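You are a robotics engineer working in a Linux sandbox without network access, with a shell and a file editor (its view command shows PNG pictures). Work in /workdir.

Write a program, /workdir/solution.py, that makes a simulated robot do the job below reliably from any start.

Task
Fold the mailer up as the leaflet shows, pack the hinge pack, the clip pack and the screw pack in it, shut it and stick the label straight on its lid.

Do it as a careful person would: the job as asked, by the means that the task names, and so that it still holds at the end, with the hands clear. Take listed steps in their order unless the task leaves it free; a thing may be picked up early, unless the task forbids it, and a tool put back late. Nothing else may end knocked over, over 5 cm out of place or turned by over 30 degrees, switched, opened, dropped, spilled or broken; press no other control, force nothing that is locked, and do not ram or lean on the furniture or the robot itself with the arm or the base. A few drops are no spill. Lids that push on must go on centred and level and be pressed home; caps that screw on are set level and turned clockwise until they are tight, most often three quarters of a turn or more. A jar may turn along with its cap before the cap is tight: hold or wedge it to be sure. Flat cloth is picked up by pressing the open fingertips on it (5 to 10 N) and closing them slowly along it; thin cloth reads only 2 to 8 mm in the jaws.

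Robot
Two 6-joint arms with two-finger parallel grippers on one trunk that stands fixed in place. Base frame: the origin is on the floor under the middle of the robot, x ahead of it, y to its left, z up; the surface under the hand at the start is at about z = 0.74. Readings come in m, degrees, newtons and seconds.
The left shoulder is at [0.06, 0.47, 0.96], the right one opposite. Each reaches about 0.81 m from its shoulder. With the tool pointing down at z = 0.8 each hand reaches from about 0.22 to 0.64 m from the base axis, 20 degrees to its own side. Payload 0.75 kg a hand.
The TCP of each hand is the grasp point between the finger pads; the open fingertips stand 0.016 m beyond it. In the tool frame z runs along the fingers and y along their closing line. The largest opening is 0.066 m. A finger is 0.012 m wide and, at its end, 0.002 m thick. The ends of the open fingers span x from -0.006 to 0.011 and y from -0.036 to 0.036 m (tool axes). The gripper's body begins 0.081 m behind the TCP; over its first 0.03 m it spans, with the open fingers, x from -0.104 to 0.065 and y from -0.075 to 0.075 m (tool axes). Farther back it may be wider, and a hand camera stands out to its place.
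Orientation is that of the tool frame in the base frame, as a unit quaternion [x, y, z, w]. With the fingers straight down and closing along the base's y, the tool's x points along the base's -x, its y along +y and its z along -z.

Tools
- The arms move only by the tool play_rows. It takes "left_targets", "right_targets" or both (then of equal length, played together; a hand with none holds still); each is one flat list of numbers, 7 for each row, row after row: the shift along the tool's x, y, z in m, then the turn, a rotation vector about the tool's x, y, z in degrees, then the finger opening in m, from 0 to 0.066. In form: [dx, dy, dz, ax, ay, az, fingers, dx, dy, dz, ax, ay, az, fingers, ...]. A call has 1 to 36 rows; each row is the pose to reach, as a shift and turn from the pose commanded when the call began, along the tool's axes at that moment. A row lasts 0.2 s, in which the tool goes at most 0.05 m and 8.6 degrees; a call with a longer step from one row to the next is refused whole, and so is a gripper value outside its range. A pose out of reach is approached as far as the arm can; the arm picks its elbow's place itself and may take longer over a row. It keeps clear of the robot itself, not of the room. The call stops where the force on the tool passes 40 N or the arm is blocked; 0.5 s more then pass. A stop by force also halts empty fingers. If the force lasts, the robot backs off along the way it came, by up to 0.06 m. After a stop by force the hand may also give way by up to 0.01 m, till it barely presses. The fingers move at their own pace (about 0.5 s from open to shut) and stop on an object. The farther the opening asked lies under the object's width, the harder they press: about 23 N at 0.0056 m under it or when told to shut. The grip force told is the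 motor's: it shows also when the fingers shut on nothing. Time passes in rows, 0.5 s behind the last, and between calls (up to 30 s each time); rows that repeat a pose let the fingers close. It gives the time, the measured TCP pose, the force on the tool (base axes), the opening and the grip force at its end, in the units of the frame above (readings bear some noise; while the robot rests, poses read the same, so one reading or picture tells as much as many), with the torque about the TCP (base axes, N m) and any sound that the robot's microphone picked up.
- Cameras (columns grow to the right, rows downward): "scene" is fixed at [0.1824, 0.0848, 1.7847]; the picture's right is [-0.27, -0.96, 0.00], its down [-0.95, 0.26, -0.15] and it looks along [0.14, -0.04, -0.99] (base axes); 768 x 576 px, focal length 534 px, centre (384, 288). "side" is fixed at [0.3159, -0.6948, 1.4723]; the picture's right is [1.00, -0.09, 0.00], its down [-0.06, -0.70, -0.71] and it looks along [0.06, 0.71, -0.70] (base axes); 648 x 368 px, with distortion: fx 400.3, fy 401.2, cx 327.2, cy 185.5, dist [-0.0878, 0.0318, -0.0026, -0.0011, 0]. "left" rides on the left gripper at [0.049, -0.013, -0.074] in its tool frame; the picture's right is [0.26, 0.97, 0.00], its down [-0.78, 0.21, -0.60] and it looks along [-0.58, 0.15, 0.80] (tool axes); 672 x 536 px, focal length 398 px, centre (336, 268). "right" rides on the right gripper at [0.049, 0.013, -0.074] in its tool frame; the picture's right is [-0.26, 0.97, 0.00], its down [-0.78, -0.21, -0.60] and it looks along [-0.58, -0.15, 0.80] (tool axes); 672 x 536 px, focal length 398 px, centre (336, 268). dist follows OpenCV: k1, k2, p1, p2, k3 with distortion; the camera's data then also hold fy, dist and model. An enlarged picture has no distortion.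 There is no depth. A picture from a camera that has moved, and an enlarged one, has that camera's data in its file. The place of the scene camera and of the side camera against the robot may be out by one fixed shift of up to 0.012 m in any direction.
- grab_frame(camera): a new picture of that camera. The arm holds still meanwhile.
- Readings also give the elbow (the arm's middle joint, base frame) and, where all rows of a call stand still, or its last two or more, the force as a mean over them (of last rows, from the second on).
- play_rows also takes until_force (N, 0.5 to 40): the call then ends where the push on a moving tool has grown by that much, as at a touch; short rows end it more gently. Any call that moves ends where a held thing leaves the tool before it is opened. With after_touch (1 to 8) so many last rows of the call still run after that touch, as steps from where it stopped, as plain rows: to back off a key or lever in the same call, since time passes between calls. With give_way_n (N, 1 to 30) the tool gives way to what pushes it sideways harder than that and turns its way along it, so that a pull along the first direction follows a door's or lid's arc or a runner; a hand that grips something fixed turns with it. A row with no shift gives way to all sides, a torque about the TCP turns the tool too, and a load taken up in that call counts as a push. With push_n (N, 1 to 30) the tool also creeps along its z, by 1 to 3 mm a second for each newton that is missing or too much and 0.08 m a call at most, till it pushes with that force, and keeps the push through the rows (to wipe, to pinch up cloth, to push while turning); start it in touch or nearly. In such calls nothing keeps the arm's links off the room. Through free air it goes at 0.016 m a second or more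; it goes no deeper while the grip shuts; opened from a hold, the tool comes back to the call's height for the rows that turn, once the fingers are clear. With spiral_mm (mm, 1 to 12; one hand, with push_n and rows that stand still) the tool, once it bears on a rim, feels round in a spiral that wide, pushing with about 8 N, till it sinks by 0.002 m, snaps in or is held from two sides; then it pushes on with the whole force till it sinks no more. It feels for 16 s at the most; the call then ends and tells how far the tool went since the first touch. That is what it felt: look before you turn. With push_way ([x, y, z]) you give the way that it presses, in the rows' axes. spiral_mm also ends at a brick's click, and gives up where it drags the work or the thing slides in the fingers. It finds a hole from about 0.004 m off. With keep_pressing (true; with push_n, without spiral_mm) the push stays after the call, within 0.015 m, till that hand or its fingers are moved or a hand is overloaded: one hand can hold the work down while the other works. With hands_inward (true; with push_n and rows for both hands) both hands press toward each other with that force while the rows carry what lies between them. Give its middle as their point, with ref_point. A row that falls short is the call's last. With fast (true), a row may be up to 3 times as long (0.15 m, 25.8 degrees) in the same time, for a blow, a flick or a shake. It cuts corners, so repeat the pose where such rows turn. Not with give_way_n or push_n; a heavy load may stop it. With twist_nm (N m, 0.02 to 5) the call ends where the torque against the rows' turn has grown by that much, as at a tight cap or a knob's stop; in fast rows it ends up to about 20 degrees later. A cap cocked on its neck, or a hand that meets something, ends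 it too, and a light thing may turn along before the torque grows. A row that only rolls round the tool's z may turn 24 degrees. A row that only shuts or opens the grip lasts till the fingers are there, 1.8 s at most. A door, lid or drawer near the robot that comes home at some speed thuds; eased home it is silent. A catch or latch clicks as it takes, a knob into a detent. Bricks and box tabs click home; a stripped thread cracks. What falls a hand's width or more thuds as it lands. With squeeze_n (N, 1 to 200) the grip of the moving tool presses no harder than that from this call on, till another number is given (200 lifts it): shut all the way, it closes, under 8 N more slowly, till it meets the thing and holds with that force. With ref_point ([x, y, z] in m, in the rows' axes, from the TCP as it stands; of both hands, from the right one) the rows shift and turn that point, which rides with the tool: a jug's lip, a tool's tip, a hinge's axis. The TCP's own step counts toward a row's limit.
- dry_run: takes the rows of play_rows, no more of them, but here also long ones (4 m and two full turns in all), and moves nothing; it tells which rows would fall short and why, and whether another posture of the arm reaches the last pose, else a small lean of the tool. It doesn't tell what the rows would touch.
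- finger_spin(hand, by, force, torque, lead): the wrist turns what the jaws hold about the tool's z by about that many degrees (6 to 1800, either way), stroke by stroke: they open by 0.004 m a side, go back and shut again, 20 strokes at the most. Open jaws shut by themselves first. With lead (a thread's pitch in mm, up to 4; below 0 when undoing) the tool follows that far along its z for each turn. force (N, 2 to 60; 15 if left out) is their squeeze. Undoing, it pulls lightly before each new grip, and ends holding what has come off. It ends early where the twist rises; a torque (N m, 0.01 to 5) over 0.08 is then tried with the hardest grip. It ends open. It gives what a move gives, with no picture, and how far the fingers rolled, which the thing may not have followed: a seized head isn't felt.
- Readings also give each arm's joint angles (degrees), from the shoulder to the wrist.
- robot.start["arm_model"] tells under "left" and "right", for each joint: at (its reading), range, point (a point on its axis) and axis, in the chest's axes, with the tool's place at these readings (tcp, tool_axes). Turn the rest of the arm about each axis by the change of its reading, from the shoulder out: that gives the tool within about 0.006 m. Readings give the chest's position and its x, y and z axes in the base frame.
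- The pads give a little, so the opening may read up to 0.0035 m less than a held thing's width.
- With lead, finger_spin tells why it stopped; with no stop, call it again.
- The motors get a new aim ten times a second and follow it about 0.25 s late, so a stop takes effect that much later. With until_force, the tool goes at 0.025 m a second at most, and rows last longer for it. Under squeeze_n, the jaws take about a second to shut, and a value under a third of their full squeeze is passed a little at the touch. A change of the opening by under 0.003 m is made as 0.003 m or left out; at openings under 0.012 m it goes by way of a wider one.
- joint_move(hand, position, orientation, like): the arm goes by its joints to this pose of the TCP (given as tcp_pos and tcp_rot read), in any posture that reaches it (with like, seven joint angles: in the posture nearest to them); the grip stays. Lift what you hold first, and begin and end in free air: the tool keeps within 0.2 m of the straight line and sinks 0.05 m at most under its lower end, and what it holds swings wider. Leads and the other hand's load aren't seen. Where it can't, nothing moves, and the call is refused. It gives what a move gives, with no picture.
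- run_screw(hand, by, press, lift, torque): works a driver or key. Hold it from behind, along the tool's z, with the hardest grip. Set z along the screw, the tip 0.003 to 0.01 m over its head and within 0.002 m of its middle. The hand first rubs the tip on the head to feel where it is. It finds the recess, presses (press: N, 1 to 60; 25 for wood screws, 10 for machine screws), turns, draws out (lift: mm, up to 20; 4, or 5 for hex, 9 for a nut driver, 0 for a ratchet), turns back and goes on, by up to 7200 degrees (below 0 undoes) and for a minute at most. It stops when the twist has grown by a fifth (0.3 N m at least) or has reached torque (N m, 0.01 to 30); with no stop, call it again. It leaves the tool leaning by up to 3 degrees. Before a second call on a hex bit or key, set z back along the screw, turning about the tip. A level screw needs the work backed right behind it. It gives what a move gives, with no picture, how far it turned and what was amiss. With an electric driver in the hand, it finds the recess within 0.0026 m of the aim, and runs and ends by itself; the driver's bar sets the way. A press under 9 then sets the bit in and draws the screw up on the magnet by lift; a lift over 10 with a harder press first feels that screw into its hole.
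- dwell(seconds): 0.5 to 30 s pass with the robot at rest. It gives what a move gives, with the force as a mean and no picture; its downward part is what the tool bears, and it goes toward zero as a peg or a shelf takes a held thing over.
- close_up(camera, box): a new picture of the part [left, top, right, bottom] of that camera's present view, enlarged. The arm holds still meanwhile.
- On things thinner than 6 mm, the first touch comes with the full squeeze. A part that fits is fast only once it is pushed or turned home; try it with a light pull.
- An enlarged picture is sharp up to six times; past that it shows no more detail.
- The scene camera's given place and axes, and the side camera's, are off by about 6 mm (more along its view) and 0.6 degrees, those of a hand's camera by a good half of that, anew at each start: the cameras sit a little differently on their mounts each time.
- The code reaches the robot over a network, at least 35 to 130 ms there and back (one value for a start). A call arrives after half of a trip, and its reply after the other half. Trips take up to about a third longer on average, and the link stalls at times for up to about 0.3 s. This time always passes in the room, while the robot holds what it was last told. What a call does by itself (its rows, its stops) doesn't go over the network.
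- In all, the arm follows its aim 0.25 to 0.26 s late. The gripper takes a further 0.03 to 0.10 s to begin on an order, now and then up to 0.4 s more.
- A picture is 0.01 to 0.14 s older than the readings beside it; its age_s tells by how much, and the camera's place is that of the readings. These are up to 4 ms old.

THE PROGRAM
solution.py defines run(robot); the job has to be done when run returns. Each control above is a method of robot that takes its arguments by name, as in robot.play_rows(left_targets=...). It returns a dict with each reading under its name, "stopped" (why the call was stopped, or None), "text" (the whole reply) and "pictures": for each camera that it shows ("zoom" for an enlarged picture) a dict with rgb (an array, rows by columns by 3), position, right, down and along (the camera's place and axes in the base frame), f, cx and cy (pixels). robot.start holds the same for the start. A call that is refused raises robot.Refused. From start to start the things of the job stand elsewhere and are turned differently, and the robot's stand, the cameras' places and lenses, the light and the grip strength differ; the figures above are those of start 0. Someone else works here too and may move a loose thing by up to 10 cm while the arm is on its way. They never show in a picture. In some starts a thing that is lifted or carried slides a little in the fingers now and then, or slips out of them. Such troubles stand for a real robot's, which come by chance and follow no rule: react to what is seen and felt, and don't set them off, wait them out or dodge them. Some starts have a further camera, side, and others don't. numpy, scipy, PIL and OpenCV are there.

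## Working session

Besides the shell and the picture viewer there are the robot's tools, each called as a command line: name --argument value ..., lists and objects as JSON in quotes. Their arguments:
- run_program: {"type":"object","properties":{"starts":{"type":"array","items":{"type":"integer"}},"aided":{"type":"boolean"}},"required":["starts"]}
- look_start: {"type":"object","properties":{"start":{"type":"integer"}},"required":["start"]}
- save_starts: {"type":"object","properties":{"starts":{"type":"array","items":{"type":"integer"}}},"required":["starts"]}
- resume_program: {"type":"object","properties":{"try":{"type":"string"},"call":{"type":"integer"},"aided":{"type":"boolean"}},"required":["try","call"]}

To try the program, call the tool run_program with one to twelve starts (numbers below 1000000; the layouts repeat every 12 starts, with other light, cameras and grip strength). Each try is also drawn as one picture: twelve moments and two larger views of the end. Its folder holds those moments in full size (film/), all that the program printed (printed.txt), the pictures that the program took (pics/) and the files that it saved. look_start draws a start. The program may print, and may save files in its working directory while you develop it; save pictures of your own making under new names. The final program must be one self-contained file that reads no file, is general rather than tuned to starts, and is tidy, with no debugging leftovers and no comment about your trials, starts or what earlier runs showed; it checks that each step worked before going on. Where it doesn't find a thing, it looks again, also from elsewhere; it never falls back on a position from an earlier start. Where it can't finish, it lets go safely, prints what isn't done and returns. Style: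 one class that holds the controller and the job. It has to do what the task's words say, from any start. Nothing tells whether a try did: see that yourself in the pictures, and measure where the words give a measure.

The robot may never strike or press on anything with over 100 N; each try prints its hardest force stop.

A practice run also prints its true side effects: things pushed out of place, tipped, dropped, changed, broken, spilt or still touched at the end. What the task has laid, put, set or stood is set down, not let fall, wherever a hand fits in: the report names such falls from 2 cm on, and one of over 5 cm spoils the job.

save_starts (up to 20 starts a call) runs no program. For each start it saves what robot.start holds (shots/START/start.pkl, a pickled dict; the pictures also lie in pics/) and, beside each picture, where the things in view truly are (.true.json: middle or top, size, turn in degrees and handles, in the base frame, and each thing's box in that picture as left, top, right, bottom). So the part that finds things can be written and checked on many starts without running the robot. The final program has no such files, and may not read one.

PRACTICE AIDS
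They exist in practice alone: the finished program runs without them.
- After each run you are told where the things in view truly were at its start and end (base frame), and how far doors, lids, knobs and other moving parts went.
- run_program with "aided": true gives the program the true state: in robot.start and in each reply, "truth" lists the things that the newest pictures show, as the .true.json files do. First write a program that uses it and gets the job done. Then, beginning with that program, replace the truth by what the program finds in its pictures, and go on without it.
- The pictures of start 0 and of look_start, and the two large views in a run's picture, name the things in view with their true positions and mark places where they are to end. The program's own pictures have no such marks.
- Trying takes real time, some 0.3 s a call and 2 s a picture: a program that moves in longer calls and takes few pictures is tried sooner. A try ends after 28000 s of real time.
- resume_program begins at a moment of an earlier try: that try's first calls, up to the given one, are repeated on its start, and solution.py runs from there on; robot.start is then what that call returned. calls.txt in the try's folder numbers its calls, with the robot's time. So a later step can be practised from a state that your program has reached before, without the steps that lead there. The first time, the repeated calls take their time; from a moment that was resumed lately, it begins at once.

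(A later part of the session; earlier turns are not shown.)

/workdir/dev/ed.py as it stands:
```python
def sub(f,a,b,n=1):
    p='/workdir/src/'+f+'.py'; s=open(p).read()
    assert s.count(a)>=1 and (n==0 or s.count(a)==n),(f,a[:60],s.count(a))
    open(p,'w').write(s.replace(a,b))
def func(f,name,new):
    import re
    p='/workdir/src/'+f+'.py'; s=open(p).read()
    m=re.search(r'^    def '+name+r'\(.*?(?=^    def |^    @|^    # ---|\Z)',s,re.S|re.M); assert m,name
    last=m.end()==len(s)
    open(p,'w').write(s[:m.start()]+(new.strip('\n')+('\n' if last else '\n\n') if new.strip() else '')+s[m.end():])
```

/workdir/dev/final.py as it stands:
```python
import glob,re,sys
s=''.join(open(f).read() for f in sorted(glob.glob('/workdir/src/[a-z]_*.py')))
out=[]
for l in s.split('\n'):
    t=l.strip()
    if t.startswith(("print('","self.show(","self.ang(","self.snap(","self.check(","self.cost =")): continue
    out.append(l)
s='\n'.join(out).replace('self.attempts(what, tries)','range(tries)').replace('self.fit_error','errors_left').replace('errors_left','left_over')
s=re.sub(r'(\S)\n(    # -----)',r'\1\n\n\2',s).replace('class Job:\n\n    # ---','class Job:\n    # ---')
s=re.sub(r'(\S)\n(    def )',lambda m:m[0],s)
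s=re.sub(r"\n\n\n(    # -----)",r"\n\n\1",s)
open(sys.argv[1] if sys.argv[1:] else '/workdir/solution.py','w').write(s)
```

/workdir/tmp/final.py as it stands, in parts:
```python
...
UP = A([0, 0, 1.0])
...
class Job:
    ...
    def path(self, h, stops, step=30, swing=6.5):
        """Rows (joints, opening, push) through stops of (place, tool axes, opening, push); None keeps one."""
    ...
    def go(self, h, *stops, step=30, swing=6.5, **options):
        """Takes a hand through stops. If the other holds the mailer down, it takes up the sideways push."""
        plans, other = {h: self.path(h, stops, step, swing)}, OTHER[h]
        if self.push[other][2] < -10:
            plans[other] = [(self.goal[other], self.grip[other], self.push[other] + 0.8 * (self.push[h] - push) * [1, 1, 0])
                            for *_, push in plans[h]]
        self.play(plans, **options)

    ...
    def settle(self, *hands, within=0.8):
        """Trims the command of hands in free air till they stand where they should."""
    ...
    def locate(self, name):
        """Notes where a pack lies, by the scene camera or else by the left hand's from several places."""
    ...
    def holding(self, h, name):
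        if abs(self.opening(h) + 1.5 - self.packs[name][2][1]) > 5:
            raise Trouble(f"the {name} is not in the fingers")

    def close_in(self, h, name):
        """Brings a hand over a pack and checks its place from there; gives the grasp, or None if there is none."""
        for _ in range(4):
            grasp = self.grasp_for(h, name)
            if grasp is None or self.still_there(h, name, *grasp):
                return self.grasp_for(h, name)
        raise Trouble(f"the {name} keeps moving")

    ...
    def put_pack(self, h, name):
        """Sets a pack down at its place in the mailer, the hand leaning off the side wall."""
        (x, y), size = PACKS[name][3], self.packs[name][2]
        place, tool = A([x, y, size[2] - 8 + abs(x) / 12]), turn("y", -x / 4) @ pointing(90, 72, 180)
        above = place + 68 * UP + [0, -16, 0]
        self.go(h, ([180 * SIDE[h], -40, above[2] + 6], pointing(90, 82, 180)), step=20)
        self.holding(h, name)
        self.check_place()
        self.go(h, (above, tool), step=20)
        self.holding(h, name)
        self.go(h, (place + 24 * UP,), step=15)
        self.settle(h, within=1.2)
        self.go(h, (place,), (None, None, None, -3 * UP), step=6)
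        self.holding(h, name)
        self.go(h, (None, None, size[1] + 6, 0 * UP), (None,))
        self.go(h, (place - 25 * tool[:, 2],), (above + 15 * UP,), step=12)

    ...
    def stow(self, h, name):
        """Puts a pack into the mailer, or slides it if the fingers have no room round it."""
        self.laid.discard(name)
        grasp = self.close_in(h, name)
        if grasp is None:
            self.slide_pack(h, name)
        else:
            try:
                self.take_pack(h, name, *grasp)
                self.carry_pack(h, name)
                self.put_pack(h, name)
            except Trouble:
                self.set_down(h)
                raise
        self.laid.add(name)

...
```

```bash
cd /workdir && cat src/c_see.py; ./pic.sh 143_start192 3 500 'pics/577_zoom.png' 'pics/587_zoom.png' 'pics/588_scene.png' 'pics/589_zoom.png'
```

```text
    # ------------------------------------------------------------------ seeing the folded mailer
    def placed(self, state):
        """Axes, shift and flat outline of each panel in the base frame."""
        frame, origin = turn("z", state["yaw"]), A([state["x"], state["y"], self.table])
        return {key: (frame @ axes, origin + frame @ shift, shape)
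                for key, (axes, shift, shape) in panels(state).items()}

    def sketch(self, view, state):
        """The mailer as a view from above would show it: 1 on its faces and 2 on cut edges that face up."""
        image, parts = np.zeros(view.rgb.shape[:2], np.uint8), []
        for key, (axes, shift, shape) in self.placed(state).items():
            face = shape @ axes[:, :2].T + shift
            cuts = CUTS[key] @ axes.T + shift
            along = cuts[:, 1] - cuts[:, 0]
            upward = np.cross(along, axes[:, 2]) / norm(along)[:, None]
            upward *= np.sign(((cuts[:, 0] - face.mean(0)) * upward).sum(1))[:, None]
            parts.append((face[:, 2].max(), [face, face + 3 * axes[:, 2]], cuts[upward[:, 2] > 0.6]))
        for _, faces, cuts in sorted(parts, key=lambda part: part[0]):
            for face in np.round(16 * view.pixel(A(faces)) - 8).astype(np.int32):
                cv2.fillPoly(image, [face], 1, shift=4)
            cv2.polylines(image, np.round(16 * view.pixel(cuts) - 8).astype(np.int32), False, 2, 2, shift=4)
        return image

    def hidden(self, view):
        """The part of a view that the arms hide."""
        if view.hand:
            return self.finger_mask(view, 7)
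        mask = np.zeros(view.rgb.shape[:2], np.uint8)
        for h in HANDS:
            q = self.joints(h)
            (place, tool), links = self.true_pose(h, q), chain(h, q + self.zero[h])[1][1:4]
            wider = np.outer([1, 1, 1, 0, 0, 0, 0], [0, self.opening(h) / 2, 0]) + 5
            parts = [place + A(list(product(*zip(low - more, high + more)))) @ tool.T
                     for (low, high), more in zip(HAND_BOXES, wider)]
            parts += [(ends[:, None] + 110 * (CUBE - UP / 2)).reshape(-1, 3) for ends in (links[:2], links[1:])]
            for part in parts:
                cv2.fillConvexPoly(mask, cv2.convexHull(view.pixel(part).clip(-9999, 9999).astype(np.int32)), 1)
        return mask

    def evidence(self, view):
        """Per pixel: what speaks for a face of the card and for a cut edge; what is hidden; how brown it is."""
        red, blue, hidden = view.soft[..., 0], view.soft[..., 2], self.hidden(view)
        ground = view.point(np.moveaxis(np.indices(red.shape)[::-1], 0, -1).astype(float), self.table)
        warmth = (red - blue) / (red + blue + 10)
        nearby = (abs(ground[..., :2] - [400, 0]) < [250, 480]).all(-1) | bool(view.hand)
        rough = (self.cardness(view.soft) > 0.5) & nearby
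        if rough.mean() < 0.003:
            raise Trouble("the mailer is not to be seen")
        card, table = np.median(warmth[rough]), np.median(warmth[~rough])
        brown = (warmth - table) / (card - table)
        face = np.clip((brown - 0.68) / 0.3, -0.5, 0.5) * rough - 0.5 * ~rough
        grey = view.soft.mean(2)
        dashes = np.sqrt(cv2.cornerMinEigenVal(grey, 5).clip(0)) / (cv2.blur(grey, (7, 7)) + 25)
        return face * (hidden == 0), cv2.GaussianBlur(dashes, (0, 0), 1.2) * rough / 0.012, hidden, brown.clip(0, 1)

    def refine(self, view, evidence, state, expected, spread):
        """Draws the mailer's outline and cut edges onto those in the view; also gives the share of outline found."""
        (_, dashes, hidden, brown), keys = evidence, list(state)

        def rim(values, offset=0):
            axes, shift, _ = zip(*self.placed(dict(zip(keys, values))).values())
            axes, shift = A(axes)[RIM_PANEL], A(shift)[RIM_PANEL]
            points = (axes @ (RIM + offset * UP)[..., None])[..., 0] + shift
            return points, (axes @ RIM_ALONG[..., None])[..., 0], axes[..., 2]

        def misfit(values):
            error = ((view.pixel(rim(values, offset)[0]) - at) * normal).sum(1)[good]
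            return np.r_[np.arcsinh(error / leeway) / 2,
                         (values - [expected[k] for k in keys]) / [spread[k] for k in keys]]

        values = A([state[key] for key in keys])
        for reach in (9, 5, 3.5):
            image, (points, along, thick) = self.sketch(view, dict(zip(keys, values))), rim(values)
            across = unit(np.cross(along, points - view.place))
            drawn = [map_coordinates(image, view.pixel(points + k * across).T[::-1] - 0.5, order=0)
                     for k in (-2.8, 0, 2.8)]
            shown = map_coordinates(hidden, view.pixel(points).T[::-1] - 0.5, order=0) == 0
            outward = across * np.where(drawn[2] == 0, 1, -1)[:, None]
            cut, outline = drawn[1] == 2, (drawn[0] == 0) != (drawn[2] == 0)
            offset = 1.5 * np.sign((thick * outward).sum(1))[:, None]
            edge = view.edges(brown, rim(values, offset)[0], along, outward, reach)
            offset *= ~cut[:, None]
            ridge = view.edges(dashes, points, along, outward, reach, ridge=True)
            at, normal, leeway = np.where(cut[:, None], ridge[0], edge[0]), edge[1], reach / 4
            good = np.where(cut, ridge[2] > 1.5, outline & (edge[2] > 0.13)) & shown
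            values = least_squares(misfit, values, max_nfev=5).x
        return dict(zip(keys, values)), (edge[2] > 0.13)[outline & shown].sum() / ((outline & shown).sum() + 1)

    def fit(self, view, doubtful=()):
        """Fits the mailer's frame and creases to a view and tells how well; doubtful creases may be at any angle."""
        evidence = face, dashes, hidden, _ = self.evidence(view)
        cut = (np.maximum(face, 0) + np.minimum(dashes, 2.5) - 0.8) * (hidden == 0)
        area, creases = (norm(self.origin - view.place) / view.f) ** 2, self.folds
        state = expected = {"x": self.origin[0], "y": self.origin[1], "yaw": self.yaw, **creases}
        spread = {**dict.fromkeys(creases, 1.5), "front": 6, "back": 6, "x": 30, "y": 30, "yaw": 30}
        choices = {key: [side_folds(key[1], angles) for angles in SIDE_STATES] if key[0] == "outer"
                   else LID_STATES if key == "lid"
                   else [{key: a} for a in np.arange(-30 if key[0] in EARS else 0, 120, 2.0)] for key in doubtful}
        spread.update({key: 30 for choice in choices.values() for key in choice[0]})
        if self.locked:             # a rolled side holds the walls upright
            spread.update(front=1.5, back=3)
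            choices.update(front=[], back=[])

        def score(state):
            image = self.sketch(view, state)
            strain = sum(4 * abs(state[key] - angle) / spread[key] for key, angle in creases.items())
            return area * (face[image == 1].sum() + cut[image == 2].sum()) - strain

        for step in (8, 4, 4, 2):
            for key in (key for key in state if spread[key] > 2):
                changes = [{key: state[key] + way * step / (1 + (key == "yaw"))} for way in (0, -1, 1)]
                state = max(({**state, **change} for change in changes + choices.get(key, []) * (step > 2)), key=score)
        for side in (-1, 1):
            if state["outer", side] > 72:       # a side stands that steep only when it is rolled
                state.update(side_folds(side, SIDE_STATES[-1]))
                creases.update(side_folds(side, SIDE_STATES[-1]))
                spread.update(side_folds(side, [1.5] * 3))
        expected = {key: state[key] if spread[key] > 6 else value for key, value in expected.items()}
        state, share = self.refine(view, evidence, state, expected, spread)
        self.origin, self.yaw = A([state.pop("x"), state.pop("y"), self.table]), state.pop("yaw")
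        self.folds = {key: state[key] if spread[key] > 2 else angle for key, angle in creases.items()}
        return share

    def seek_mailer(self, about):
        """Finds the mailer, as far as it is folded, anywhere on the table and within a quarter turn of that yaw."""
        view = self.scene_view()
        face = self.evidence(view)[0]
        card = cv2.morphologyEx((face > 0).astype(np.uint8), cv2.MORPH_CLOSE, np.ones((5, 5), np.uint8))
        _, _, sizes, middles = cv2.connectedComponentsWithStats(card)
        seen, found = view.point(middles[1 + sizes[1:, 4].argmax()], self.table + 30), []
        for yaw in np.arange(-90, 90, 5.0) + about:
            state = {"x": seen[0], "y": seen[1], "yaw": yaw, **self.folds}
            drawn = view.point(np.argwhere(self.sketch(view, state)).mean(0)[::-1], self.table + 30)
            state["x"], state["y"] = (2 * seen - drawn)[:2]
            gain = face[self.sketch(view, state) > 0].sum() * (1 - abs(yaw - about) / 1200)
            found.append((gain, state["x"], state["y"], wrap(yaw)))
        _, x, y, self.yaw = max(found)
        self.origin = A([x, y, self.table])

    def look(self, *doubtful):
        """Takes the hands away and measures the mailer anew; seeks it if it is not where it was."""
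        self.park(*HANDS)
        folds, yaw, results = self.folds, self.yaw, []
        for about, self.folds, more in ((None, folds, ()), (yaw, folds, ()), (yaw, folds, ("front", "back")),
                                        (yaw, self.seen, ("front", "back")), (yaw + 180, folds, ())):
            if about is not None:
                self.seek_mailer(about)
            view = self.scene_view(self.world([0, 40, 30]), 600)
            results.append((self.fit(view, (*doubtful, *more)), self.origin, self.yaw, self.folds))
            if results[-1][0] > 0.75:
                break
        share, self.origin, self.yaw, self.folds = max(results, key=lambda result: result[0])
        if share < 0.6:
            raise Trouble("the mailer is not as it should be")
        self.seen = dict(self.folds)

    def check_place(self):
        """Makes sure, past the hands, that the mailer still lies where it was."""
        known = origin, yaw, _ = self.origin, self.yaw, self.folds
        share = self.fit(self.scene_view(self.world([0, 40, 30]), 600))
        moved = share < 0.5 or norm(self.origin - origin) > 7 or abs(self.yaw - yaw) > 4
        self.origin, self.yaw, self.folds = known
        if moved:
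            raise Trouble("the mailer has been moved")

    def view_room(self):
        """Notes the post bin and the label feeder as things to keep clear of."""
        view, inside = self.scene_view(), True
        for height in (35, 90):
            colours, grid = self.plan_view(view, self.table + height, 14)
            red, green, blue = np.moveaxis(colours, -1, 0)
            inside = inside & (green - blue > 0.55 * (green + 15)) & (red > 0.95 * green) & (grid[..., 0] > 520)
        rim = grid[cv2.morphologyEx(inside.astype(np.uint8), cv2.MORPH_OPEN, np.ones((2, 2), np.uint8)) > 0]
        x, y, _, yaw = self.find_label()[:4]
        feeder = A(list(product(range(-60, 61, 15), range(-20, 101, 15), [40, FEEDER_HEIGHT]))) @ turn("z", yaw).T
        self.room = np.vstack([ROOM, feeder + [x, y, self.table]]
                              + [np.c_[rim, np.full(len(rim), self.table + height)] for height in (35, 90)])
Traceback (most recent call last):
  File "/workdir/runs/143_start192/../../dev/mont.py", line 8, in <module>
    cv2.imwrite(out,np.vstack([np.hstack(ims[i:i+cols]) for i in range(0,len(ims),cols)]))
                    ~~~~~~~~~^^^^^^^^^^^^^^^^^^^^^^^^^^^^^^^^^^^^^^^^^^^^^^^^^^^^^^^^^^^^
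ValueError: need at least one array to concatenate
```

```bash
cd /workdir && for r in 108_start48 108_start55 116_start93 130_start162 137_start188; do echo "######## $r"; grep -n -B9 -A5 "pack is not in the fingers" runs/$r/log.txt | cut -c1-135 | grep -v "^--" ; done | head -120; ls runs/143_start192/pics | grep -E "^5[6-9]" | tr '\n' ' '
```

```text
######## 108_start48
372-~ 484 t=894.4 l p=[-101.5  -13.7   84.8] e=[ 1.5  0.3 -0.2] F=[0. 0. 0.] op=60
373-     fit 0.977 [380.8  42.8] -90.2 front=90 back=88 outerR=90 topR=90 innerR=90
374-locate hinge pack (array([278.27, 343.82, 739.57]), np.float64(38.14268347483604), array([70, 42, 17])) 5.95468209898493
375-===== the hinge pack 0 488 896.9
376-== checkpoint the_hinge_pack0 call 488 t=896.9
377-seen hinge pack (array([278.  , 344.49, 739.57]), np.float64(38.348455102254036), array([70, 42, 17])) 6.750145069544654 [-0.27  0.
378-~ 493 t=903.5 l p=[-302.1 -103.4   31.5] e=[-0.7  0.3 -0.5] F=[0. 0. 0.] op=62
379-~ 494 t=904.6 l p=[-300.5 -100.5    6.7] e=[0.9 3.2 0.7] F=[0. 0. 0.] op=62
380-~ 495 t=908.4 l p=[-300.5 -102.7    5.1] e=[ 0.9  1.1 -0.9] F=[0. 0. 0.] op=0
381:Trouble with the hinge pack: the hinge pack is not in the fingers
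382-~ 496 t=911.1 l p=[-313.1  -86.1   77.6] e=[ 0.8  2.  -0.2] F=[0. 0. 0.] op=10
383-     fit 0.974 [380.8  42.8] -90.2 front=90 back=88
384-locate hinge pack (array([351.07, 392.9 , 739.57]), np.float64(37.50702321937218), array([70, 42, 17])) 6.724913900839876
385-===== the hinge pack 1 500 913.1
386-== checkpoint the_hinge_pack1 call 500 t=913.1
######## 108_start55
323-~ 438 t=843.8 l p=[46.1 -9.1 96. ] e=[0.1 0.9 0.2] F=[0. 0. 0.] op=48
324-     fit 0.975 [377.9  40.5] -88.6 front=90 back=88
325-locate hinge pack (array([387.47,  -3.96, 739.69]), np.float64(0.8014776097422961), array([70, 42, 17])) 38.34367349381103
326-locate clip pack (array([437.41, 271.56, 739.69]), np.float64(36.8356225098777), array([70, 36, 17])) 9.764238476758242
327-===== the clip pack 0 444 848.5
328-== checkpoint the_clip_pack0 call 444 t=848.5
329-seen clip pack (array([437.81, 272.38, 739.69]), np.float64(36.93771498397921), array([70, 36, 17])) 6.019713064541362 [0.39 0.81 0
330-~ 449 t=855.7 l p=[-230.4   65.1    6. ] e=[-0.  -0.4 -0. ] F=[0. 0. 0.] op=56
331-~ 450 t=859.4 l p=[-229.7   66.1    5.3] e=[ 0.6  0.6 -0.7] F=[0. 0. 0.] op=0
332:Trouble with the clip pack: the clip pack is not in the fingers
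333-~ 451 t=862.2 l p=[-242.4   83.    77.1] e=[-0.4  1.2 -0.7] F=[0. 0. 0.] op=10
334-     fit 0.978 [377.9  40.5] -88.6 front=90 back=88
335-locate clip pack (array([494.38, 298.35, 739.69]), np.float64(35.81824611071662), array([70, 36, 17])) 11.576131372084507
336-===== the clip pack 1 455 864.3
337-== checkpoint the_clip_pack1 call 455 t=864.3
######## 116_start93
375-== checkpoint the_hinge_pack0 call 494 t=868.5
376-seen hinge pack (array([540.17, 293.03, 739.68]), np.float64(100.27977287113264), array([70, 42, 17])) 8.964009444800132 [0.8  0.09
377-~ 499 t=875.0 l p=[-243.7  172.6   31.9] e=[ 0.6  0.6 -0.1] F=[0. 0. 0.] op=63
378-~ 500 t=876.1 l p=[-244.6  171.3    4.9] e=[-0.3 -0.8 -1.1] F=[0. 0. 0.] op=63
379-~ 501 t=878.7 l p=[-245.3  173.     4.4] e=[-1.   1.  -1.6] F=[0. 0. 0.] op=42
380-~ 502 t=879.9 l p=[-245.9  171.7   37.7] e=[-1.6 -0.3 -2.3] F=[0. 0. 0.] op=42
381-STOP 503 stopped in row 5 (left hand): the held thing left the tool; the commanded pose is now the measured one
382-~ 504 t=890.8 l p=[-270.6  -46.9   54.1] e=[-0.6 -1.9 -0.9] F=[0. 0. 0.] op=0 | r p=[ 438.4 -101.4  227.8] e=[ 1.1 -2.4 -2.2] F=[0.
383-~ 504 t=890.8 l p=[-270.6  -46.9   54.1] e=[-0.6 -1.9 -0.9] F=[0. 0. 0.] op=0
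384:Trouble with the hinge pack: the hinge pack is not in the fingers
385-~ 505 t=893.6 l p=[-271.   -50.3  127.5] e=[-1.  -3.  -2.5] F=[0. 0. 0.] op=10
386-     fit 0.985 [379.2  41.2] -87.4 front=90 back=88
387-locate hinge pack (array([539.5 , 292.23, 739.68]), np.float64(98.32374311190856), array([70, 42, 17])) 8.704839472087619
388-===== the hinge pack 1 511 897.7
389-== checkpoint the_hinge_pack1 call 511 t=897.7
######## 130_start162
406-===== the hinge pack 0 538 943.3
407-== checkpoint the_hinge_pack0 call 538 t=943.3
408-seen hinge pack (array([341.14, 329.81, 739.51]), np.float64(1.248224277737046), array([70, 42, 17])) 2.903556208182887 [0.74 1.37 
409-~ 543 t=949.3 l p=[-285.3  -31.2   31.9] e=[ 0.5  1.4 -0.1] F=[0. 0. 0.] op=62
410-~ 544 t=950.5 l p=[-285.7  -31.     6.8] e=[0.1 1.6 0.8] F=[0. 0. 0.] op=62
411-~ 545 t=953.1 l p=[-285.   -29.5    5.1] e=[ 0.8  3.1 -0.9] F=[0. 0. 0.] op=41
412-STOP 546 stopped in row 3 (left hand): the held thing left the tool; the commanded pose is now the measured one
413-~ 547 t=956.5 l p=[-285.6  -27.6   42. ] e=[0.2 4.9 2. ] F=[0. 0. 0.] op=0 | r p=[444.2 -92.9 229.9] e=[ 1.3 -2.5 -0.1] F=[0. 0. 0.
414-~ 547 t=956.5 l p=[-285.6  -27.6   42. ] e=[0.2 4.9 2. ] F=[0. 0. 0.] op=0
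415:Trouble with the hinge pack: the hinge pack is not in the fingers
416-~ 548 t=959.3 l p=[-285.2  -11.5  111.7] e=[ 0.6  0.9 -0.2] F=[0. 0. 0.] op=10
417-     fit 0.997 [384.   44.7] -88.7 front=90 back=88
418-locate hinge pack (array([341.12, 326.66, 739.51]), np.float64(3.256097520229196), array([70, 42, 17])) 9.457559031367072
419-===== the hinge pack 1 554 962.5
420-== checkpoint the_hinge_pack1 call 554 t=962.5
454-~ 596 t=1035.6 l p=[-48.   -7.9  97.2] e=[1.  2.1 1.2] F=[0. 0. 0.] op=42
455-     fit 0.997 [385.2  44. ] -88.6 front=90 back=88
456-locate clip pack (array([391.36,  92.39, 739.51]), np.float64(1.9445277021938492), array([70, 36, 17])) 1.1084351940939636
457-locate screw pack (array([445.85, 421.18, 739.51]), np.float64(75.17459466398165), array([55, 36, 17])) 14.74892319555584
458-===== the screw pack 0 602 1040.2
459-== checkpoint the_screw_pack0 call 602 t=1040.2
460-seen screw pack (array([446.77, 422.79, 739.51]), np.float64(75.19057451599042), array([55, 36, 17])) 5.3195786307885164 [0.92 1.62
461-~ 607 t=1046.7 l p=[-377.8   70.9    5.3] e=[-0.6  0.4 -0.7] F=[0. 0. 0.] op=56
462-~ 608 t=1051.1 l p=[-377.7   71.3    4. ] e=[-0.5  0.8 -2. ] F=[0. 0. 0.] op=0
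463:Trouble with the screw pack: the screw pack is not in the fingers
464-~ 609 t=1053.7 l p=[-358.6   64.2   77. ] e=[-0.7 -0.8 -0.8] F=[0. 0. 0.] op=10
465-     fit 0.997 [385.3  43.3] -88.6 front=90 back=88
466-locate screw pack (array([393.89, 389.06, 739.51]), np.float64(69.74883515928063), array([55, 36, 17])) 14.848254278701827
467-===== the screw pack 1 613 1055.3
468-== checkpoint the_screw_pack1 call 613 t=1055.3
######## 137_start188
417-===== the clip pack 0 551 985.5
418-== checkpoint the_clip_pack0 call 551 t=985.5
419-seen clip pack (array([511.66, 283.3 , 739.53]), np.float64(-5.739007180053044), array([70, 36, 17])) 4.529959327819098 [0.82 1.62 
420-~ 556 t=993.2 l p=[-245.2  138.     7.6] e=[-0.3  1.   1.6] F=[0. 0. 0.] op=55
421-~ 557 t=995.5 l p=[-244.1  137.     6.3] e=[ 0.7 -0.1  0.3] F=[0. 0. 0.] op=35
422-~ 558 t=996.7 l p=[-244.4  135.    40.1] e=[ 0.4 -2.   0.1] F=[0. 0. 0.] op=36
423-STOP 559 stopped in row 1 (left hand): the held thing left the tool; the commanded pose is now the measured one
424-~ 560 t=1000.9 l p=[-269.9  -45.    53.2] e=[ 0.1  0.  -1.8] F=[0. 0. 0.] op=0 | r p=[436.  -89.9 228.2] e=[ 1.9 -1.9 -1.8] F=[0. 0
425-~ 560 t=1000.9 l p=[-269.9  -45.    53.2] e=[ 0.1  0.  -1.8] F=[0. 0. 0.] op=0
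426:Trouble with the clip pack: the clip pack is not in the fingers
427-~ 561 t=1003.8 l p=[-270.5  -48.7  127.7] e=[-0.5 -1.4 -2.3] F=[0. 0. 0.] op=10
428-     fit 0.976 [379.9  35.2] -88.9 front=90 back=88
429-locate clip pack (array([508.18, 281.2 , 739.53]), np.float64(-8.40112553125353), array([70, 36, 17])) 12.228967122513275
430-===== the clip pack 1 567 1007.9
431-== checkpoint the_clip_pack1 call 567 t=1007.9
593_zoom.json 593_zoom.png 594_scene.json 594_scene.png 595_zoom.json 595_zoom.png 598_left.json 598_left.png 
```

```bash
cd /workdir && python3 - <<'E'
import sys
sys.path.insert(0,'dev')
from ed import *
sub('f_pack','''        self.go(h, (place + 24 * UP,), step=15)
        self.settle(h, within=1.2)
''','''        self.go(h, (place + 24 * UP,), step=15)
        self.holding(h, name)
        self.settle(h, within=1.2)
''')
sub('f_pack','''        self.laid.discard(name)
        grasp = self.close_in(h, name)
''','''        self.laid.discard(name)
        self.locate(name)
        grasp = self.close_in(h, name)
''')
E
grep -n "def looks" -A16 src/*.py; python3 dev/final.py tmp/final.py; wc tmp/final.py; awk 'length>120' tmp/final.py; grep -n "print(\|self.show\|self.ang\|self.snap\|self.check(" tmp/final.py; sed -n 1,365p tmp/final.py
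```

```text
src/c_cal.py:30:    def looks(self, h, *vantages):
src/c_cal.py-31-        """Views in which to seek a thing: the scene camera's, then also a hand's, with that hand over each vantage."""
src/c_cal.py-32-        yield self.scene_view()
src/c_cal.py-33-        for vantage in vantages:
src/c_cal.py-34-            self.fly(**{h: (self.local([*vantage, self.table + 220]), pointing(-self.yaw, 85), 66)})
src/c_cal.py-35-            yield self.scene_view()
src/c_cal.py-36-            yield self.hand_view(h)
src/c_cal.py-37-
src/c_cal.py-38-    def plan_view(self, view, height, pitch=3.0):
src/c_cal.py-39-        """The picture as a map of a level plane; gives it with the base coordinates of its pixels."""
src/c_cal.py-40-        grid = np.stack([*np.meshgrid(np.arange(100, 800, pitch), np.arange(-600, 650, pitch), indexing="ij")], -1)
src/c_cal.py-41-        at = view.pixel(np.dstack([grid, np.full(grid.shape[:2], height)])).astype(np.float32) - 0.5
src/c_cal.py-42-        return cv2.remap(view.soft, at[..., 0], at[..., 1], cv2.INTER_LINEAR), grid
src/c_cal.py-43-
src/c_cal.py-44-    def colour_cast(self, view):
src/c_cal.py-45-        """The tint that light and camera give to the grey table, which is the least warm thing about the work place."""
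src/c_cal.py-46-        colours, grid = self.plan_view(view, self.table, 6.0)
  1976  14467 110079 tmp/final.py
625:            print(f"Trouble with {self.todo}: {trouble}")
1967:            print(f"Not done: {self.todo} and all that follows ({trouble}).")
1972:            print("The mailer is folded, packed, shut and labelled.")
"""Fold a roll-end mailer, pack three packs in it, shut it and label it."""
import re
from contextlib import suppress
from itertools import product

import cv2
import numpy as np
from scipy.ndimage import map_coordinates
from scipy.optimize import least_squares
from scipy.spatial.transform import Rotation

A = np.array
HANDS = ("left", "right")
SIDE = {"left": -1, "right": 1}     # the end of the mailer (sign of its x) that a hand serves
OTHER = {"left": "right", "right": "left"}

# Lengths are in mm and angles in degrees. The mailer's frame has its origin on the table
# under the middle of the floor, x along the long side and y towards the lid.
TABLE = 740.0
TIP = A([1.5, 0, 16])               # middle of the finger ends, in the tool frame
JOINT_MIN = A([-175, -104, 2, -175, -105, -175.0])
JOINT_MAX = A([175, 70, 178, 175, 126, 175.0])
STIFFNESS = A([43, 265, 227, 10.4, 37, 10.4])   # N m per radian
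# How far out an arm may be: its joint zeros, its shoulder, the seat of its fingers and its camera's mount.
ARM_SPREAD = A([1, 0.7, 0.7, 3, 3, 4, 5, 5, 3, 2.5, 2.5, 2.5, 0.4, 0.4, 0.1, 4, 4, 4, 1, 1, 1])
# A finger: half its width and its thickness at the end, and the slopes of its four faces.
FINGER = (4.92, 2.02, 0.09, 0.425, 0.35, 0.2)
# A hand as boxes, from its fingertips: three stretches of the shut fingers, rail, the two cameras, body.
HAND_BOXES = A([((-10, -9, -20), (8, 9, 0)), ((-20, -20, -50), (14, 20, -20)), ((-30, -36, -97), (20, 36, -50)),
                ((-35, -76, -125), (20, 76, -97)), ((30, -24, -112), (64, 24, -82)),
                ((-115, -22, -160), (-40, 22, -97)), ((-38, -32, -250), (38, 32, -125))])
HAND = A([point for box in HAND_BOXES
          for point in product(*(np.linspace(a, b, 2 + (b - a) // 20) for a, b in zip(*box)))])
# What stands round the work place: the edge of the robot's stand and the leaflet.
ROOM = A([(180, y, 833) for y in range(-600, 600, 15)]
         + [(615 + 0.45 * z, y, TABLE + z) for y in range(-300, 300, 20) for z in range(0, 260, 20)])
# Azimuth, pitch, roll and place of the right hand for calibration; the left hand mirrors them.
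SURVEY = [(230, 80, 0, 160, 140, 70), (200, 50, 0, -40, 100, 110), (110, 60, -120, 180, -20, 150),
          (160, 80, 30, 160, -60, 80), (160, 40, 150, 220, -20, 150), (220, 40, 150, 140, 20, 150),
          (140, 50, 120, -80, 160, 110), (110, 50, 0, 40, 20, 110)]
UP = A([0, 0, 1.0])
SET = 0.6                           # the share of a fold that a crease keeps when it is held a while
# Where the middle of the mailer's floor is brought: while it is flat, for its left end, for the rest, for the label.
HOME, LEFT_WORK, RIGHT_WORK, LABEL_WORK = A([(338, -15.0), (386, -15), (380, 40), (394, 40)])
# Each pack: its strongest colour and by how much at least, its size, and its place on the mailer's floor.
PACKS = {"hinge pack": (2, 0.18, (70, 42, 17), (46, 6)), "clip pack": (1, 0.16, (70, 36, 17), (-49, 6)),
         "screw pack": (0, 0.43, (55, 36, 17), (-3, 6))}
# Where no pack may lie, as middle and half size: where the mailer is folded, and where the left hand goes low.
WORK_AREAS = A([((430, 0), (140, 234)), ((385, 0), (50, 288))])
CUBE = A(list(product((-0.5, 0.5), (-0.5, 0.5), (0, 1))))
PACK_TOP = A(list(product(np.linspace(-0.5, 0.5, 6), np.linspace(-0.5, 0.5, 4), [1])))
# Points round the label with their outward normals; the height of its feeder; its place on the lid.
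LABEL_RIM, LABEL_OUT = A([((side * 30, y, 0), (side, 0, 0)) for side in (-1, 1) for y in range(-39, 40, 3)]
                         + [((x, end * 42.5, 0), (0, end, 0)) for end in (-1, 1)
                            for x in range(-27, 28, 3)]).swapaxes(0, 1)
FEEDER_HEIGHT = 75
LABEL_PLACE = A([20, 2, 56.5])


def turn(axis, angle):
    c, s = np.cos(np.radians(angle)), np.sin(np.radians(angle))
    return A({"x": [[1, 0, 0], [0, c, -s], [0, s, c]], "y": [[c, 0, s], [0, 1, 0], [-s, 0, c]],
              "z": [[c, -s, 0], [s, c, 0], [0, 0, 1]]}[axis])


def rotation(vector):
    return Rotation.from_rotvec(vector, degrees=True).as_matrix()


def rotvec(matrix):
    return Rotation.from_matrix(matrix).as_rotvec(degrees=True)


def norm(v):
    return np.linalg.norm(v, axis=-1)


def unit(v):
    return v / (norm(v)[..., None] + 1e-9)


def wrap(angle, period=360):
    return (angle + period / 2) % period - period / 2


def chain(hand, q):
    """Joint axes, joint points, fingertip place and tool axes for six joint angles."""
    m = SIDE[hand]
    shoulder = A([60, -470.0 * m, 960])
    r0 = turn("z", m * q[0])
    r1 = r0 @ turn("y", q[1])
    r2 = r1 @ turn("y", q[2])
    r3 = r2 @ turn("z", m * q[3])
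    tool = r3 @ turn("y", q[4]) @ turn("z", m * q[5])
    elbow = shoulder + r1 @ A([60, 0, 300.0])
    wrist = elbow + 300 * r2[:, 2]
    axes = A([[0, 0, m], r0[:, 1], r0[:, 1], m * r2[:, 2], r3[:, 1], m * tool[:, 2]])
    return axes, A([shoulder, shoulder, elbow, wrist, wrist, wrist]), wrist + tool @ (TIP + [0, 0, 200]), tool


def forward(hand, q):
    return chain(hand, q)[2:]


def inverse(hand, place, tool, bent=1):
    """The joint angles that put the fingertips there, with the wrist bent down (1) or up (-1), or None."""
    m = SIDE[hand]
    w = place - tool @ (TIP + [0, 0, 200]) - [60, -470.0 * m, 960]
    upper, out = np.hypot(60, 300), np.hypot(w[0], w[1])
    c = (w @ w - upper ** 2 - 300 ** 2) / (600 * upper)
    if abs(c) > 1:
        return None
    bend, kink = np.arccos(c), np.arctan2(60, 300)
    lean = np.arctan2(out, w[2]) - np.arctan2(300 * np.sin(bend), upper + 300 * np.cos(bend))
    q0, q1, q2 = np.degrees([np.arctan2(w[1], w[0]), lean - kink, bend + kink])
    r = (turn("z", q0) @ turn("y", q1 + q2)).T @ tool
    q3, q5 = np.degrees([np.arctan2(bent * r[1, 2], bent * r[0, 2]), np.arctan2(bent * r[2, 1], -bent * r[2, 0])])
    q = A([m * q0, q1, q2, m * q3, bent * np.degrees(np.arccos(np.clip(r[2, 2], -1, 1))), m * q5])
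    return q if (q >= JOINT_MIN).all() and (q <= JOINT_MAX).all() else None


def yielding(hand, q, force):
    """Per joint: how far it yields to gravity and to the tool's push, and its friction band."""
    axes, points, tip, tool = chain(hand, q)
    shoulder, elbow, wrist = points[1:4]
    masses = [(1, 0.8, shoulder + 0.7 * (elbow - shoulder)), (2, 0.55, elbow + 0.6 * (wrist - elbow)),
              (4, 0.15, wrist + 45 * tool[:, 2]), (5, 0.59, wrist + tool @ A([-27, 0, 111]))]
    load = np.zeros(6)
    for last, mass, centre in masses:
        load[:last + 1] += (axes * np.cross(centre - points, [0, 0, -0.00981 * mass])).sum(1)[:last + 1]
    push = (axes * np.cross(tip - points, force / 1000)).sum(1)
    sag = A([0, 0.175, 0.183, 0.35, 0.22, 0]) * load
    band = A([0.27, 0.155, 0.122, 0.17, 0.17, 0.29]) + A([0, 0.091, 0.112, 0, 0, 0]) * abs(load)
    return sag - np.degrees(push / STIFFNESS), band


def pointing(azimuth, pitch, roll=0):
    """Tool axes that point at that azimuth and so far below level; at roll 0 the jaws close level."""
    return turn("z", azimuth) @ turn("y", 90 + pitch) @ turn("z", roll)


def clearance(points, place, tool, opening=0, laden=False):
    """How far a hand in this pose, with a pack in it if it is laden, stays from the nearest of these points."""
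    points = (points - place) @ tool
    wider = np.outer([1, 1, 1, 0, 0, 0, 0], [0, opening / 2, 0])
    wider[0] += laden * A([28, 0, 12])
    beyond = np.maximum(HAND_BOXES[:, 0] - wider - points[:, None], points[:, None] - HAND_BOXES[:, 1] - wider)
    return norm(beyond.clip(0)).min()


def posed(hand, place, azimuth, pitch, roll=0):
    """A place and tool axes given for the right hand, mirrored if it is the left one."""
    m = SIDE[hand]
    return A(place, float) * [m, 1, 1], pointing(90 + m * (azimuth - 90), pitch, m * roll)


# The die-cut blank: half its outline, and the slots in its floor.
HALF = [(0, -98), (6, -99.5), (10, -104), (11.5, -109), (95.5, -109), (95.5, -107.3), (119.5, -105.5),
        (145, -91.5), (145, -60.5), (140.5, -56.5), (98, -56.5), (98, -54), (104, -55.3), (153.3, -55.3),
        (153.3, -51.8), (160.5, -51.5), (212.7, -48.5), (212.7, -39), (215.7, -36.5), (215.7, -20),
        (212.7, -17.5), (212.7, 17.5), (215.7, 20), (215.7, 36.5), (212.7, 39), (212.7, 48.5), (160.5, 51.5),
        (153.3, 51.8), (153.3, 55.3), (104, 55.3), (98, 54), (98, 56.5), (140.5, 56.5), (145, 60.5), (145, 91.5),
        (119.5, 105.5), (95.5, 107.3), (95.5, 109), (87.5, 109), (87.5, 111), (99, 114), (108, 120.5),
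        (116.5, 130), (126, 143), (132.7, 155), (132.7, 190.5), (87.5, 206), (87.5, 213), (82, 213), (82, 238),
        (80.5, 246), (75.5, 253.5), (68.5, 258.5), (60, 260.5), (0, 260.5)]
OUTLINE = A(HALF + [(-x, y) for x, y in HALF[-2:0:-1]])
SLOTS = [A([(x - 2.2, y - 11), (x - 2.2, y + 11), (x + 2.2, y + 11), (x + 2.2, y - 11)])
         for x in (-91.3, 91.3) for y in (-28, 28)]


# The panels of the right half: parent, a point of the crease, the way outward from it, and the outline.
SHAPES = {
    "floor": (None, (0, 0), (0, 0), [(98, -54), (98, 54)]),
    "front": ("floor", (0, -54), (0, -1), [(0, -98), (6, -99.5), (11.5, -109), (95.5, -109), (95.5, -54)]),
    "back": ("floor", (0, 54), (0, 1), [(95.5, 54), (95.5, 109)]),
    "lid": ("back", (0, 109), (0, 1), [(87.5, 109), (87.5, 213)]),
    "tuck": ("lid", (0, 213), (0, 1), [(82, 213), (82, 238), (80.5, 246), (75.5, 253.5), (68.5, 258.5), (60, 260.5)]),
    "front ear": ("front", (95.5, 0), (1, 0), [(95.5, -107.3), (119.5, -105.5), (145, -91.5), (145, -60.5),
                                               (140.5, -56.5), (95.5, -56.5)]),
    "back ear": ("back", (95.5, 0), (1, 0), [(95.5, 56.5), (140.5, 56.5), (145, 60.5), (145, 91.5), (119.5, 105.5),
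                                             (95.5, 107.3)]),
    "wing": ("lid", (87.5, 0), (1, 0), [(87.5, 111), (99, 114), (108, 120.5), (116.5, 130), (126, 143), (132.7, 155),
                                        (132.7, 190.5), (87.5, 206)]),
    "outer": ("floor", (98, 0), (1, 0), [(98, -55), (153.3, -55.3), (153.3, 55.3), (98, 55)]),
    "top": ("outer", (153.3, 0), (1, 0), [(153.3, -51.8), (160.3, -51.5), (160.3, 51.5), (153.3, 51.8)]),
    "inner": ("top", (160.3, 0), (1, 0), [(160.3, -51.5), (212.7, -48.5), (212.7, 48.5), (160.3, 51.5)]),
}


def flat_panels():
    """Each panel's parent, hinge point, way outward and outline; side panels go by (name, side)."""
    found = {}
    for name, (parent, point, outward, outline) in SHAPES.items():
        for side in ((-1, 1) if outward[0] else (0,)):
            key, flip = ((name, side), [side, 1]) if side else (name, [1, 1])
            shape = A(outline) * flip if side else np.vstack([outline, A(outline)[::-1] * [-1, 1]])
            hinge = np.r_[A(point) * flip, 1.5]
            found[key] = (parent if parent in found else (parent, side), hinge, A(outward) * flip, shape)
    return found


def depth_in(shape, point):
    """How far a point lies inside a polygon; outside it is below zero."""
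    return cv2.pointPolygonTest(shape.astype(np.float32), tuple(point), True)


def dots(shape, pitch):
    """Points that cover a polygon."""
    low, high = shape.min(0), shape.max(0)
    grid = product(*(np.linspace(a, b, 2 + int((b - a) / pitch)) for a, b in zip(low, high)))
    return A([*shape, *(p for p in grid if depth_in(shape, p) > -1)])


PANELS = flat_panels()
# The cut edges of each panel, as pairs of points in the middle of the card's thickness.
CUTS = {key: A([[(*a, 1.5), (*b, 1.5)] for a, b in zip(shape, np.roll(shape, -1, 0))
                if norm(b - a) > 4 and depth_in(OUTLINE, (a + b) / 2) < 1.5]).reshape(-1, 2, 3)
        for key, (*_, shape) in PANELS.items()}
DOTS = {key: dots(shape, 12) for key, (*_, shape) in PANELS.items()}
# Points round each panel: the panel's number, the place on the flat blank and the way along the rim.
RIM_PANEL, RIM, RIM_ALONG = map(A, zip(*(
    (k, [*point, 1.5], [*unit(b - a), 0]) for k, (*_, shape) in enumerate(PANELS.values())
    for a, b in zip(shape, np.roll(shape, -1, 0)) for point in np.linspace(a, b, 1 + round(norm(b - a) / 5))[1:-1])))
# How the outer wall, top and inner wall of a side may stand, from flat to locked.
SIDE_STATES = [(0, 0, 0), (0, 0, 25), (0, 20, 10), (20, 30, 10), (35, 38, 15), (50, 5, 0), (50, 38, 10), (50, 42, 20),
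               (50, 46, 40), (50, 46, 65), (65, 50, 20), (65, 50, 60), (90, 90, 90)]
# How lid and tuck flap may stand once the flap is creased, from upright to shut.
LID_STATES = [{"lid": lid, "tuck": 64 if lid < 66 else 88} for lid in range(0, 91, 3)]


def side_folds(side, angles):
    return {(name, side): float(angle) for name, angle in zip(("outer", "top", "inner"), angles)}


def panels(folds):
    """Axes, shift and flat outline of each panel for these crease angles."""
    found = {}
    for key, (parent, hinge, outward, shape) in PANELS.items():
        axes, shift = found.get(parent, (np.eye(3), np.zeros(3)))[:2]
        fold = turn("y", -outward[0] * folds.get(key, 0)) if outward[0] else turn("x", outward[1] * folds.get(key, 0))
        found[key] = (axes @ fold, shift + axes @ (hinge - fold @ hinge), shape)
    return found


def spot(folds, panel, x, y, z=1.5):
    """Where a point of the flat blank comes to lie."""
    axes, shift, _ = panels(folds)[panel]
    return axes @ [x, y, z] + shift


# Strokes of the right hand that fold a panel; the left hand mirrors them. Each row: the crease's angle; the
# point that the finger touches, as on the flat blank; azimuth, pitch and roll of the hand; its opening; its push.
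PAGE = [(0, 104, 180, 9.7, 180, 36, 90, 66, 0), (10, 104.5, 179, 16, 173, 24, 72, 66, 0.8),
        (20, 105, 178, 18.5, 171, 16, 60, 66, 1.1), (50, 105, 178, 18.5, 172, 16, 35, 66, 1.1),
        (90, 105, 178, 18.5, 168, 16, 10, 66, 1.1)]
BACK = [(40, 80, 185, 3, 187, 8, 45, 0, 1), (70, 80, 185, 5, 200, 10, 30, 0, 1), (90, 80, 185, 5, 205, 15, 20, 0, 1),
        (130, 80, 185, 6, 203, 35, 0, 0, 1), (170, 80, 185, 7, 198, 55, 0, 0, 1)]
BACK_LOW = [(70, 70, 122, -3, 207, 27, 40, 0, 1.7), (95, 70, 122, -2.5, 217, 33, 40, 0, 1.7),
            (125, 70, 122, -2, 226, 36, 40, 0, 1.7), (152, 70, 122, -1.5, 226, 38, 40, 0, 1.9)]
BACK_HOLD = posed("right", (166, -4, 5), 163, 52)       # on a slant the wrist rolls till both fingers bear
FRONT = [(20, -25, -97, -14.5, 135, 76, 135, 66, 2.3), (50, -25, -92, -7, 135, 76, 135, 66, 2.3),
         (75, -25, -91, 0, 135, 76, 135, 66, 2.8), (90, -25, -92, 0, 132, 72, 126, 66, 3.2),
         (125, -25, -93, 0, 130, 64, 112, 66, 3.2), (160, -25, -94, 0, 130, 62, 106, 66, 3.4)]
EARS = {"front ear": [(0, 133, -81, -3, 178, 42, 120, 0, 0.9), (45, 133, -81, -2.5, 170, 41, 120, 0, 0.9),
                      (90, 133, -81, -2.5, 169, 40, 112, 0, 0.9), (120, 133, -81, -2.5, 175, 41, 100, 0, 0.9),
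                      (150, 133, -81, -2.5, 184, 42, 110, 0, 0.9)],
        "back ear": [(0, 133, 81, -3, 202, 42, 100, 0, 0.9), (30, 133, 81, -2.5, 186, 37, 100, 0, 0.9),
                     (60, 133, 81, -2.5, 164, 34, 100, 0, 0.9), (90, 133, 81, -2.5, 161, 33, 92, 0, 0.9),
                     (120, 133, 81, -2.5, 160, 34, 80, 0, 0.9), (150, 133, 81, -2.5, 152, 35, 80, 0, 0.9)]}
WING = [(0, 121, 148, -3, 208, 22, -90, 0, 2.1), (30, 121, 148, -2.5, 200, 22, -90, 0, 2.1),
        (90, 121, 148, -2.5, 180, 22, -90, 0, 1.8), (145, 121, 149, -2.5, 160, 22, -90, 0, 1.5),
        (170, 121, 150, -2.5, 149, 22, -90, 0, 1.4)]
# A side is pushed just beyond its inner crease, so that the two creases below take the fold.
OUTER = [(0, 197, -12, 1, 192, 36, -90, 66, 0), (35, 170, -12, 0, 192, 36, -90, 66, 1.1),
         (90, 170, -12, -0.5, 192, 36, -90, 66, 1.7)]
TOP = [(0, 170, -12, -0.5, 192, 36, -90, 66, 2.5), (15, 170, -12, -0.5, 192, 36, -90, 66, 4.2),
       (90, 170, -12, -1.5, 192, 40, -90, 66, 4.2)]
# Strokes that roll a side, in the plane across its creases. Each row: x and z of the upper finger; pitch and
# opening of the hand; the push along x and z. ROLL_HIGH leads into ROLL; so does ROLL_LOW, for an inner wall
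# that has been turned over before.
ROLL_HIGH = [(152, 100, 69, 46, 0, 0), (140, 67, 69, 46, 0, 0), (128, 67, 69, 46, -0.5, 0),
             (105, 72, 69, 46, -1.2, -0.3), (80, 69, 69, 46, -1.2, -0.8)]
ROLL_LOW = [(100, 120, 69, 66, 0, 0), (78, 64, 69, 66, 0, 0), (60, 65, 69, 66, -1.5, 0), (44, 68, 69, 66, -2.5, 0)]
ROLL = [(56, 65, 69, 46, -2.5, -1), (63, 57, 76, 37, -2.5, -2.5), (69, 51, 82, 30, -2.5, -4),
        (70, 44, 86, 29, -2, -4), (70, 30, 88, 29, -1.5, -4), (70, 12, 89, 29, -0.5, -4), (71, 12, 89, 28, 0, 0)]
PINCH = [(x, 12, 89, opening, 0, 0) for x, opening in ((78, 21), (83, 16), (87, 12), (89, 9), (89, 6))]
# The stroke that shuts the lid, with the far finger on the lid and the near one on the tuck flap. Each row: the
# lid's angle; y of the far finger, as on the flat blank; pitch and opening of the hand; the push along y and z.
TIP_LID = [(-7, 198, 97, 66, 0, 0), (15, 198, 97, 66, -1.3, -0.4), (40, 198, 97, 66, -1, -1.2),
           (60, 198, 95, 66, -0.7, -2), (78, 198, 90, 66, -0.3, -2.5)]
STRADDLE = [(60, 198, 95, 66, -0.3, -0.6), (38, 200, 99, 66, 0, 0), (32, 184, 103, 66, 0, 0),
            (46, 176, 102, 66, -0.2, -0.3)]
PRESS_LID = [(74, 176, 66, 41, 0.3, -6), (79, 176, 80, 41, 0, -7), (82, 176, 82, 58, 0, -5), (90, 176, 82, 58, 0, -14)]


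def blank_edges():
    """Points on the blank's plain edges, their outward normals, and which of them belong to slots."""
    points, normals, slot = [], [], []
    for k, polygon in enumerate([OUTLINE] + SLOTS):
        for a, b in zip(polygon, np.roll(polygon, -1, 0)):
            length, (x, y) = norm(b - a), abs(a + b) / 2
            if length < 8 or x > 214 or (97 < x < 146 and 53 < y < 58):
                continue
            t = (b - a) / length
            for u in np.linspace(2, length - 2, max(2, int(length / 4))):
                points.append([*(a + t * u), 3])
                normals.append([t[1], -t[0], 0])
                slot.append(k > 0)
    return A(points), A(normals), A(slot)


EDGE, EDGE_OUT, EDGE_SLOT = blank_edges()


class View:
    """A picture with its pinhole camera: axes (right, down, along as columns) and place."""

    def __init__(self, picture, cast=1):
        self.rgb, self.hand, self.cast = picture["rgb"], None, cast
        self.f, self.centre = picture["f"], A([picture["cx"], picture["cy"]])
        u, _, v = np.linalg.svd(np.c_[picture["right"], picture["down"], picture["along"]])
        self.axes, self.place = u @ v, 1000 * A(picture["position"], float)
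        self.soft = cv2.GaussianBlur(self.rgb.astype(np.float32), (0, 0), 0.7) / cast

    def pixel(self, points):
        q = (points - self.place) @ self.axes
        return self.centre + self.f * q[..., :2] / np.maximum(q[..., 2:], 1.0)

    def point(self, pixels, height):
        """Where the rays through these pixels meet a level plane."""
        ray = np.concatenate([(pixels - self.centre) / self.f, np.ones_like(pixels[..., :1])], -1) @ self.axes.T
        return self.place + ray * (height - self.place[2]) / ray[..., 2:]

    def holds(self, pixels, margin=4):
        return ((pixels > margin) & (pixels < A(self.rgb.shape[1::-1]) - margin)).all(-1)

    def edges(self, image, points, along, outward, reach, hidden=None, ridge=False):
        """Seeks the sharpest fall of `image` across each edge point, or its ridge, within `reach` pixels.

        Gives the pixels found, the edge normals in the picture and the size of the fall."""
        at = self.pixel(points)
        t = self.pixel(points + along) - at
        n = np.c_[t[:, 1], -t[:, 0]] / (norm(t)[:, None] + 1e-9)
        n *= np.sign(((self.pixel(points + outward) - at) * n).sum(1))[:, None]
        steps = np.arange(-reach - 2, reach + 2.01, 0.5)
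        where = (at[:, None] + n[:, None] * steps[:, None] - 0.5).transpose(2, 0, 1)[::-1]
        value = map_coordinates(image, where, order=1, mode="nearest")
        fall, steps = value[:, 2:-2] if ridge else value[:, :-4] - value[:, 4:], steps[2:-2]
        if hidden is not None:
            fall *= map_coordinates(hidden, where, order=0, mode="nearest")[:, 2:-2] == 0
        j = np.argmax(fall[:, 1:-1] * (1 - 0.3 * (steps[1:-1] / (reach + 1)) ** 2), 1) + 1
        before, peak, after = (fall[np.arange(len(j)), j + k] for k in (-1, 0, 1))
        shift = steps[j] + 0.5 * np.clip((before - after) / (2 * (before - 2 * peak + after) - 1e-9), -1, 1)
        return at + n * shift[:, None], n, peak * (self.holds(at) & (abs(shift) < reach))


class Trouble(Exception):
    """A step could not be done."""


class Job:
    # ------------------------------------------------------------------ the arms
    def __init__(self, robot):
        self.robot, self.now = robot, robot.start
        self.todo = "placing the blank"                         # the step in hand
```

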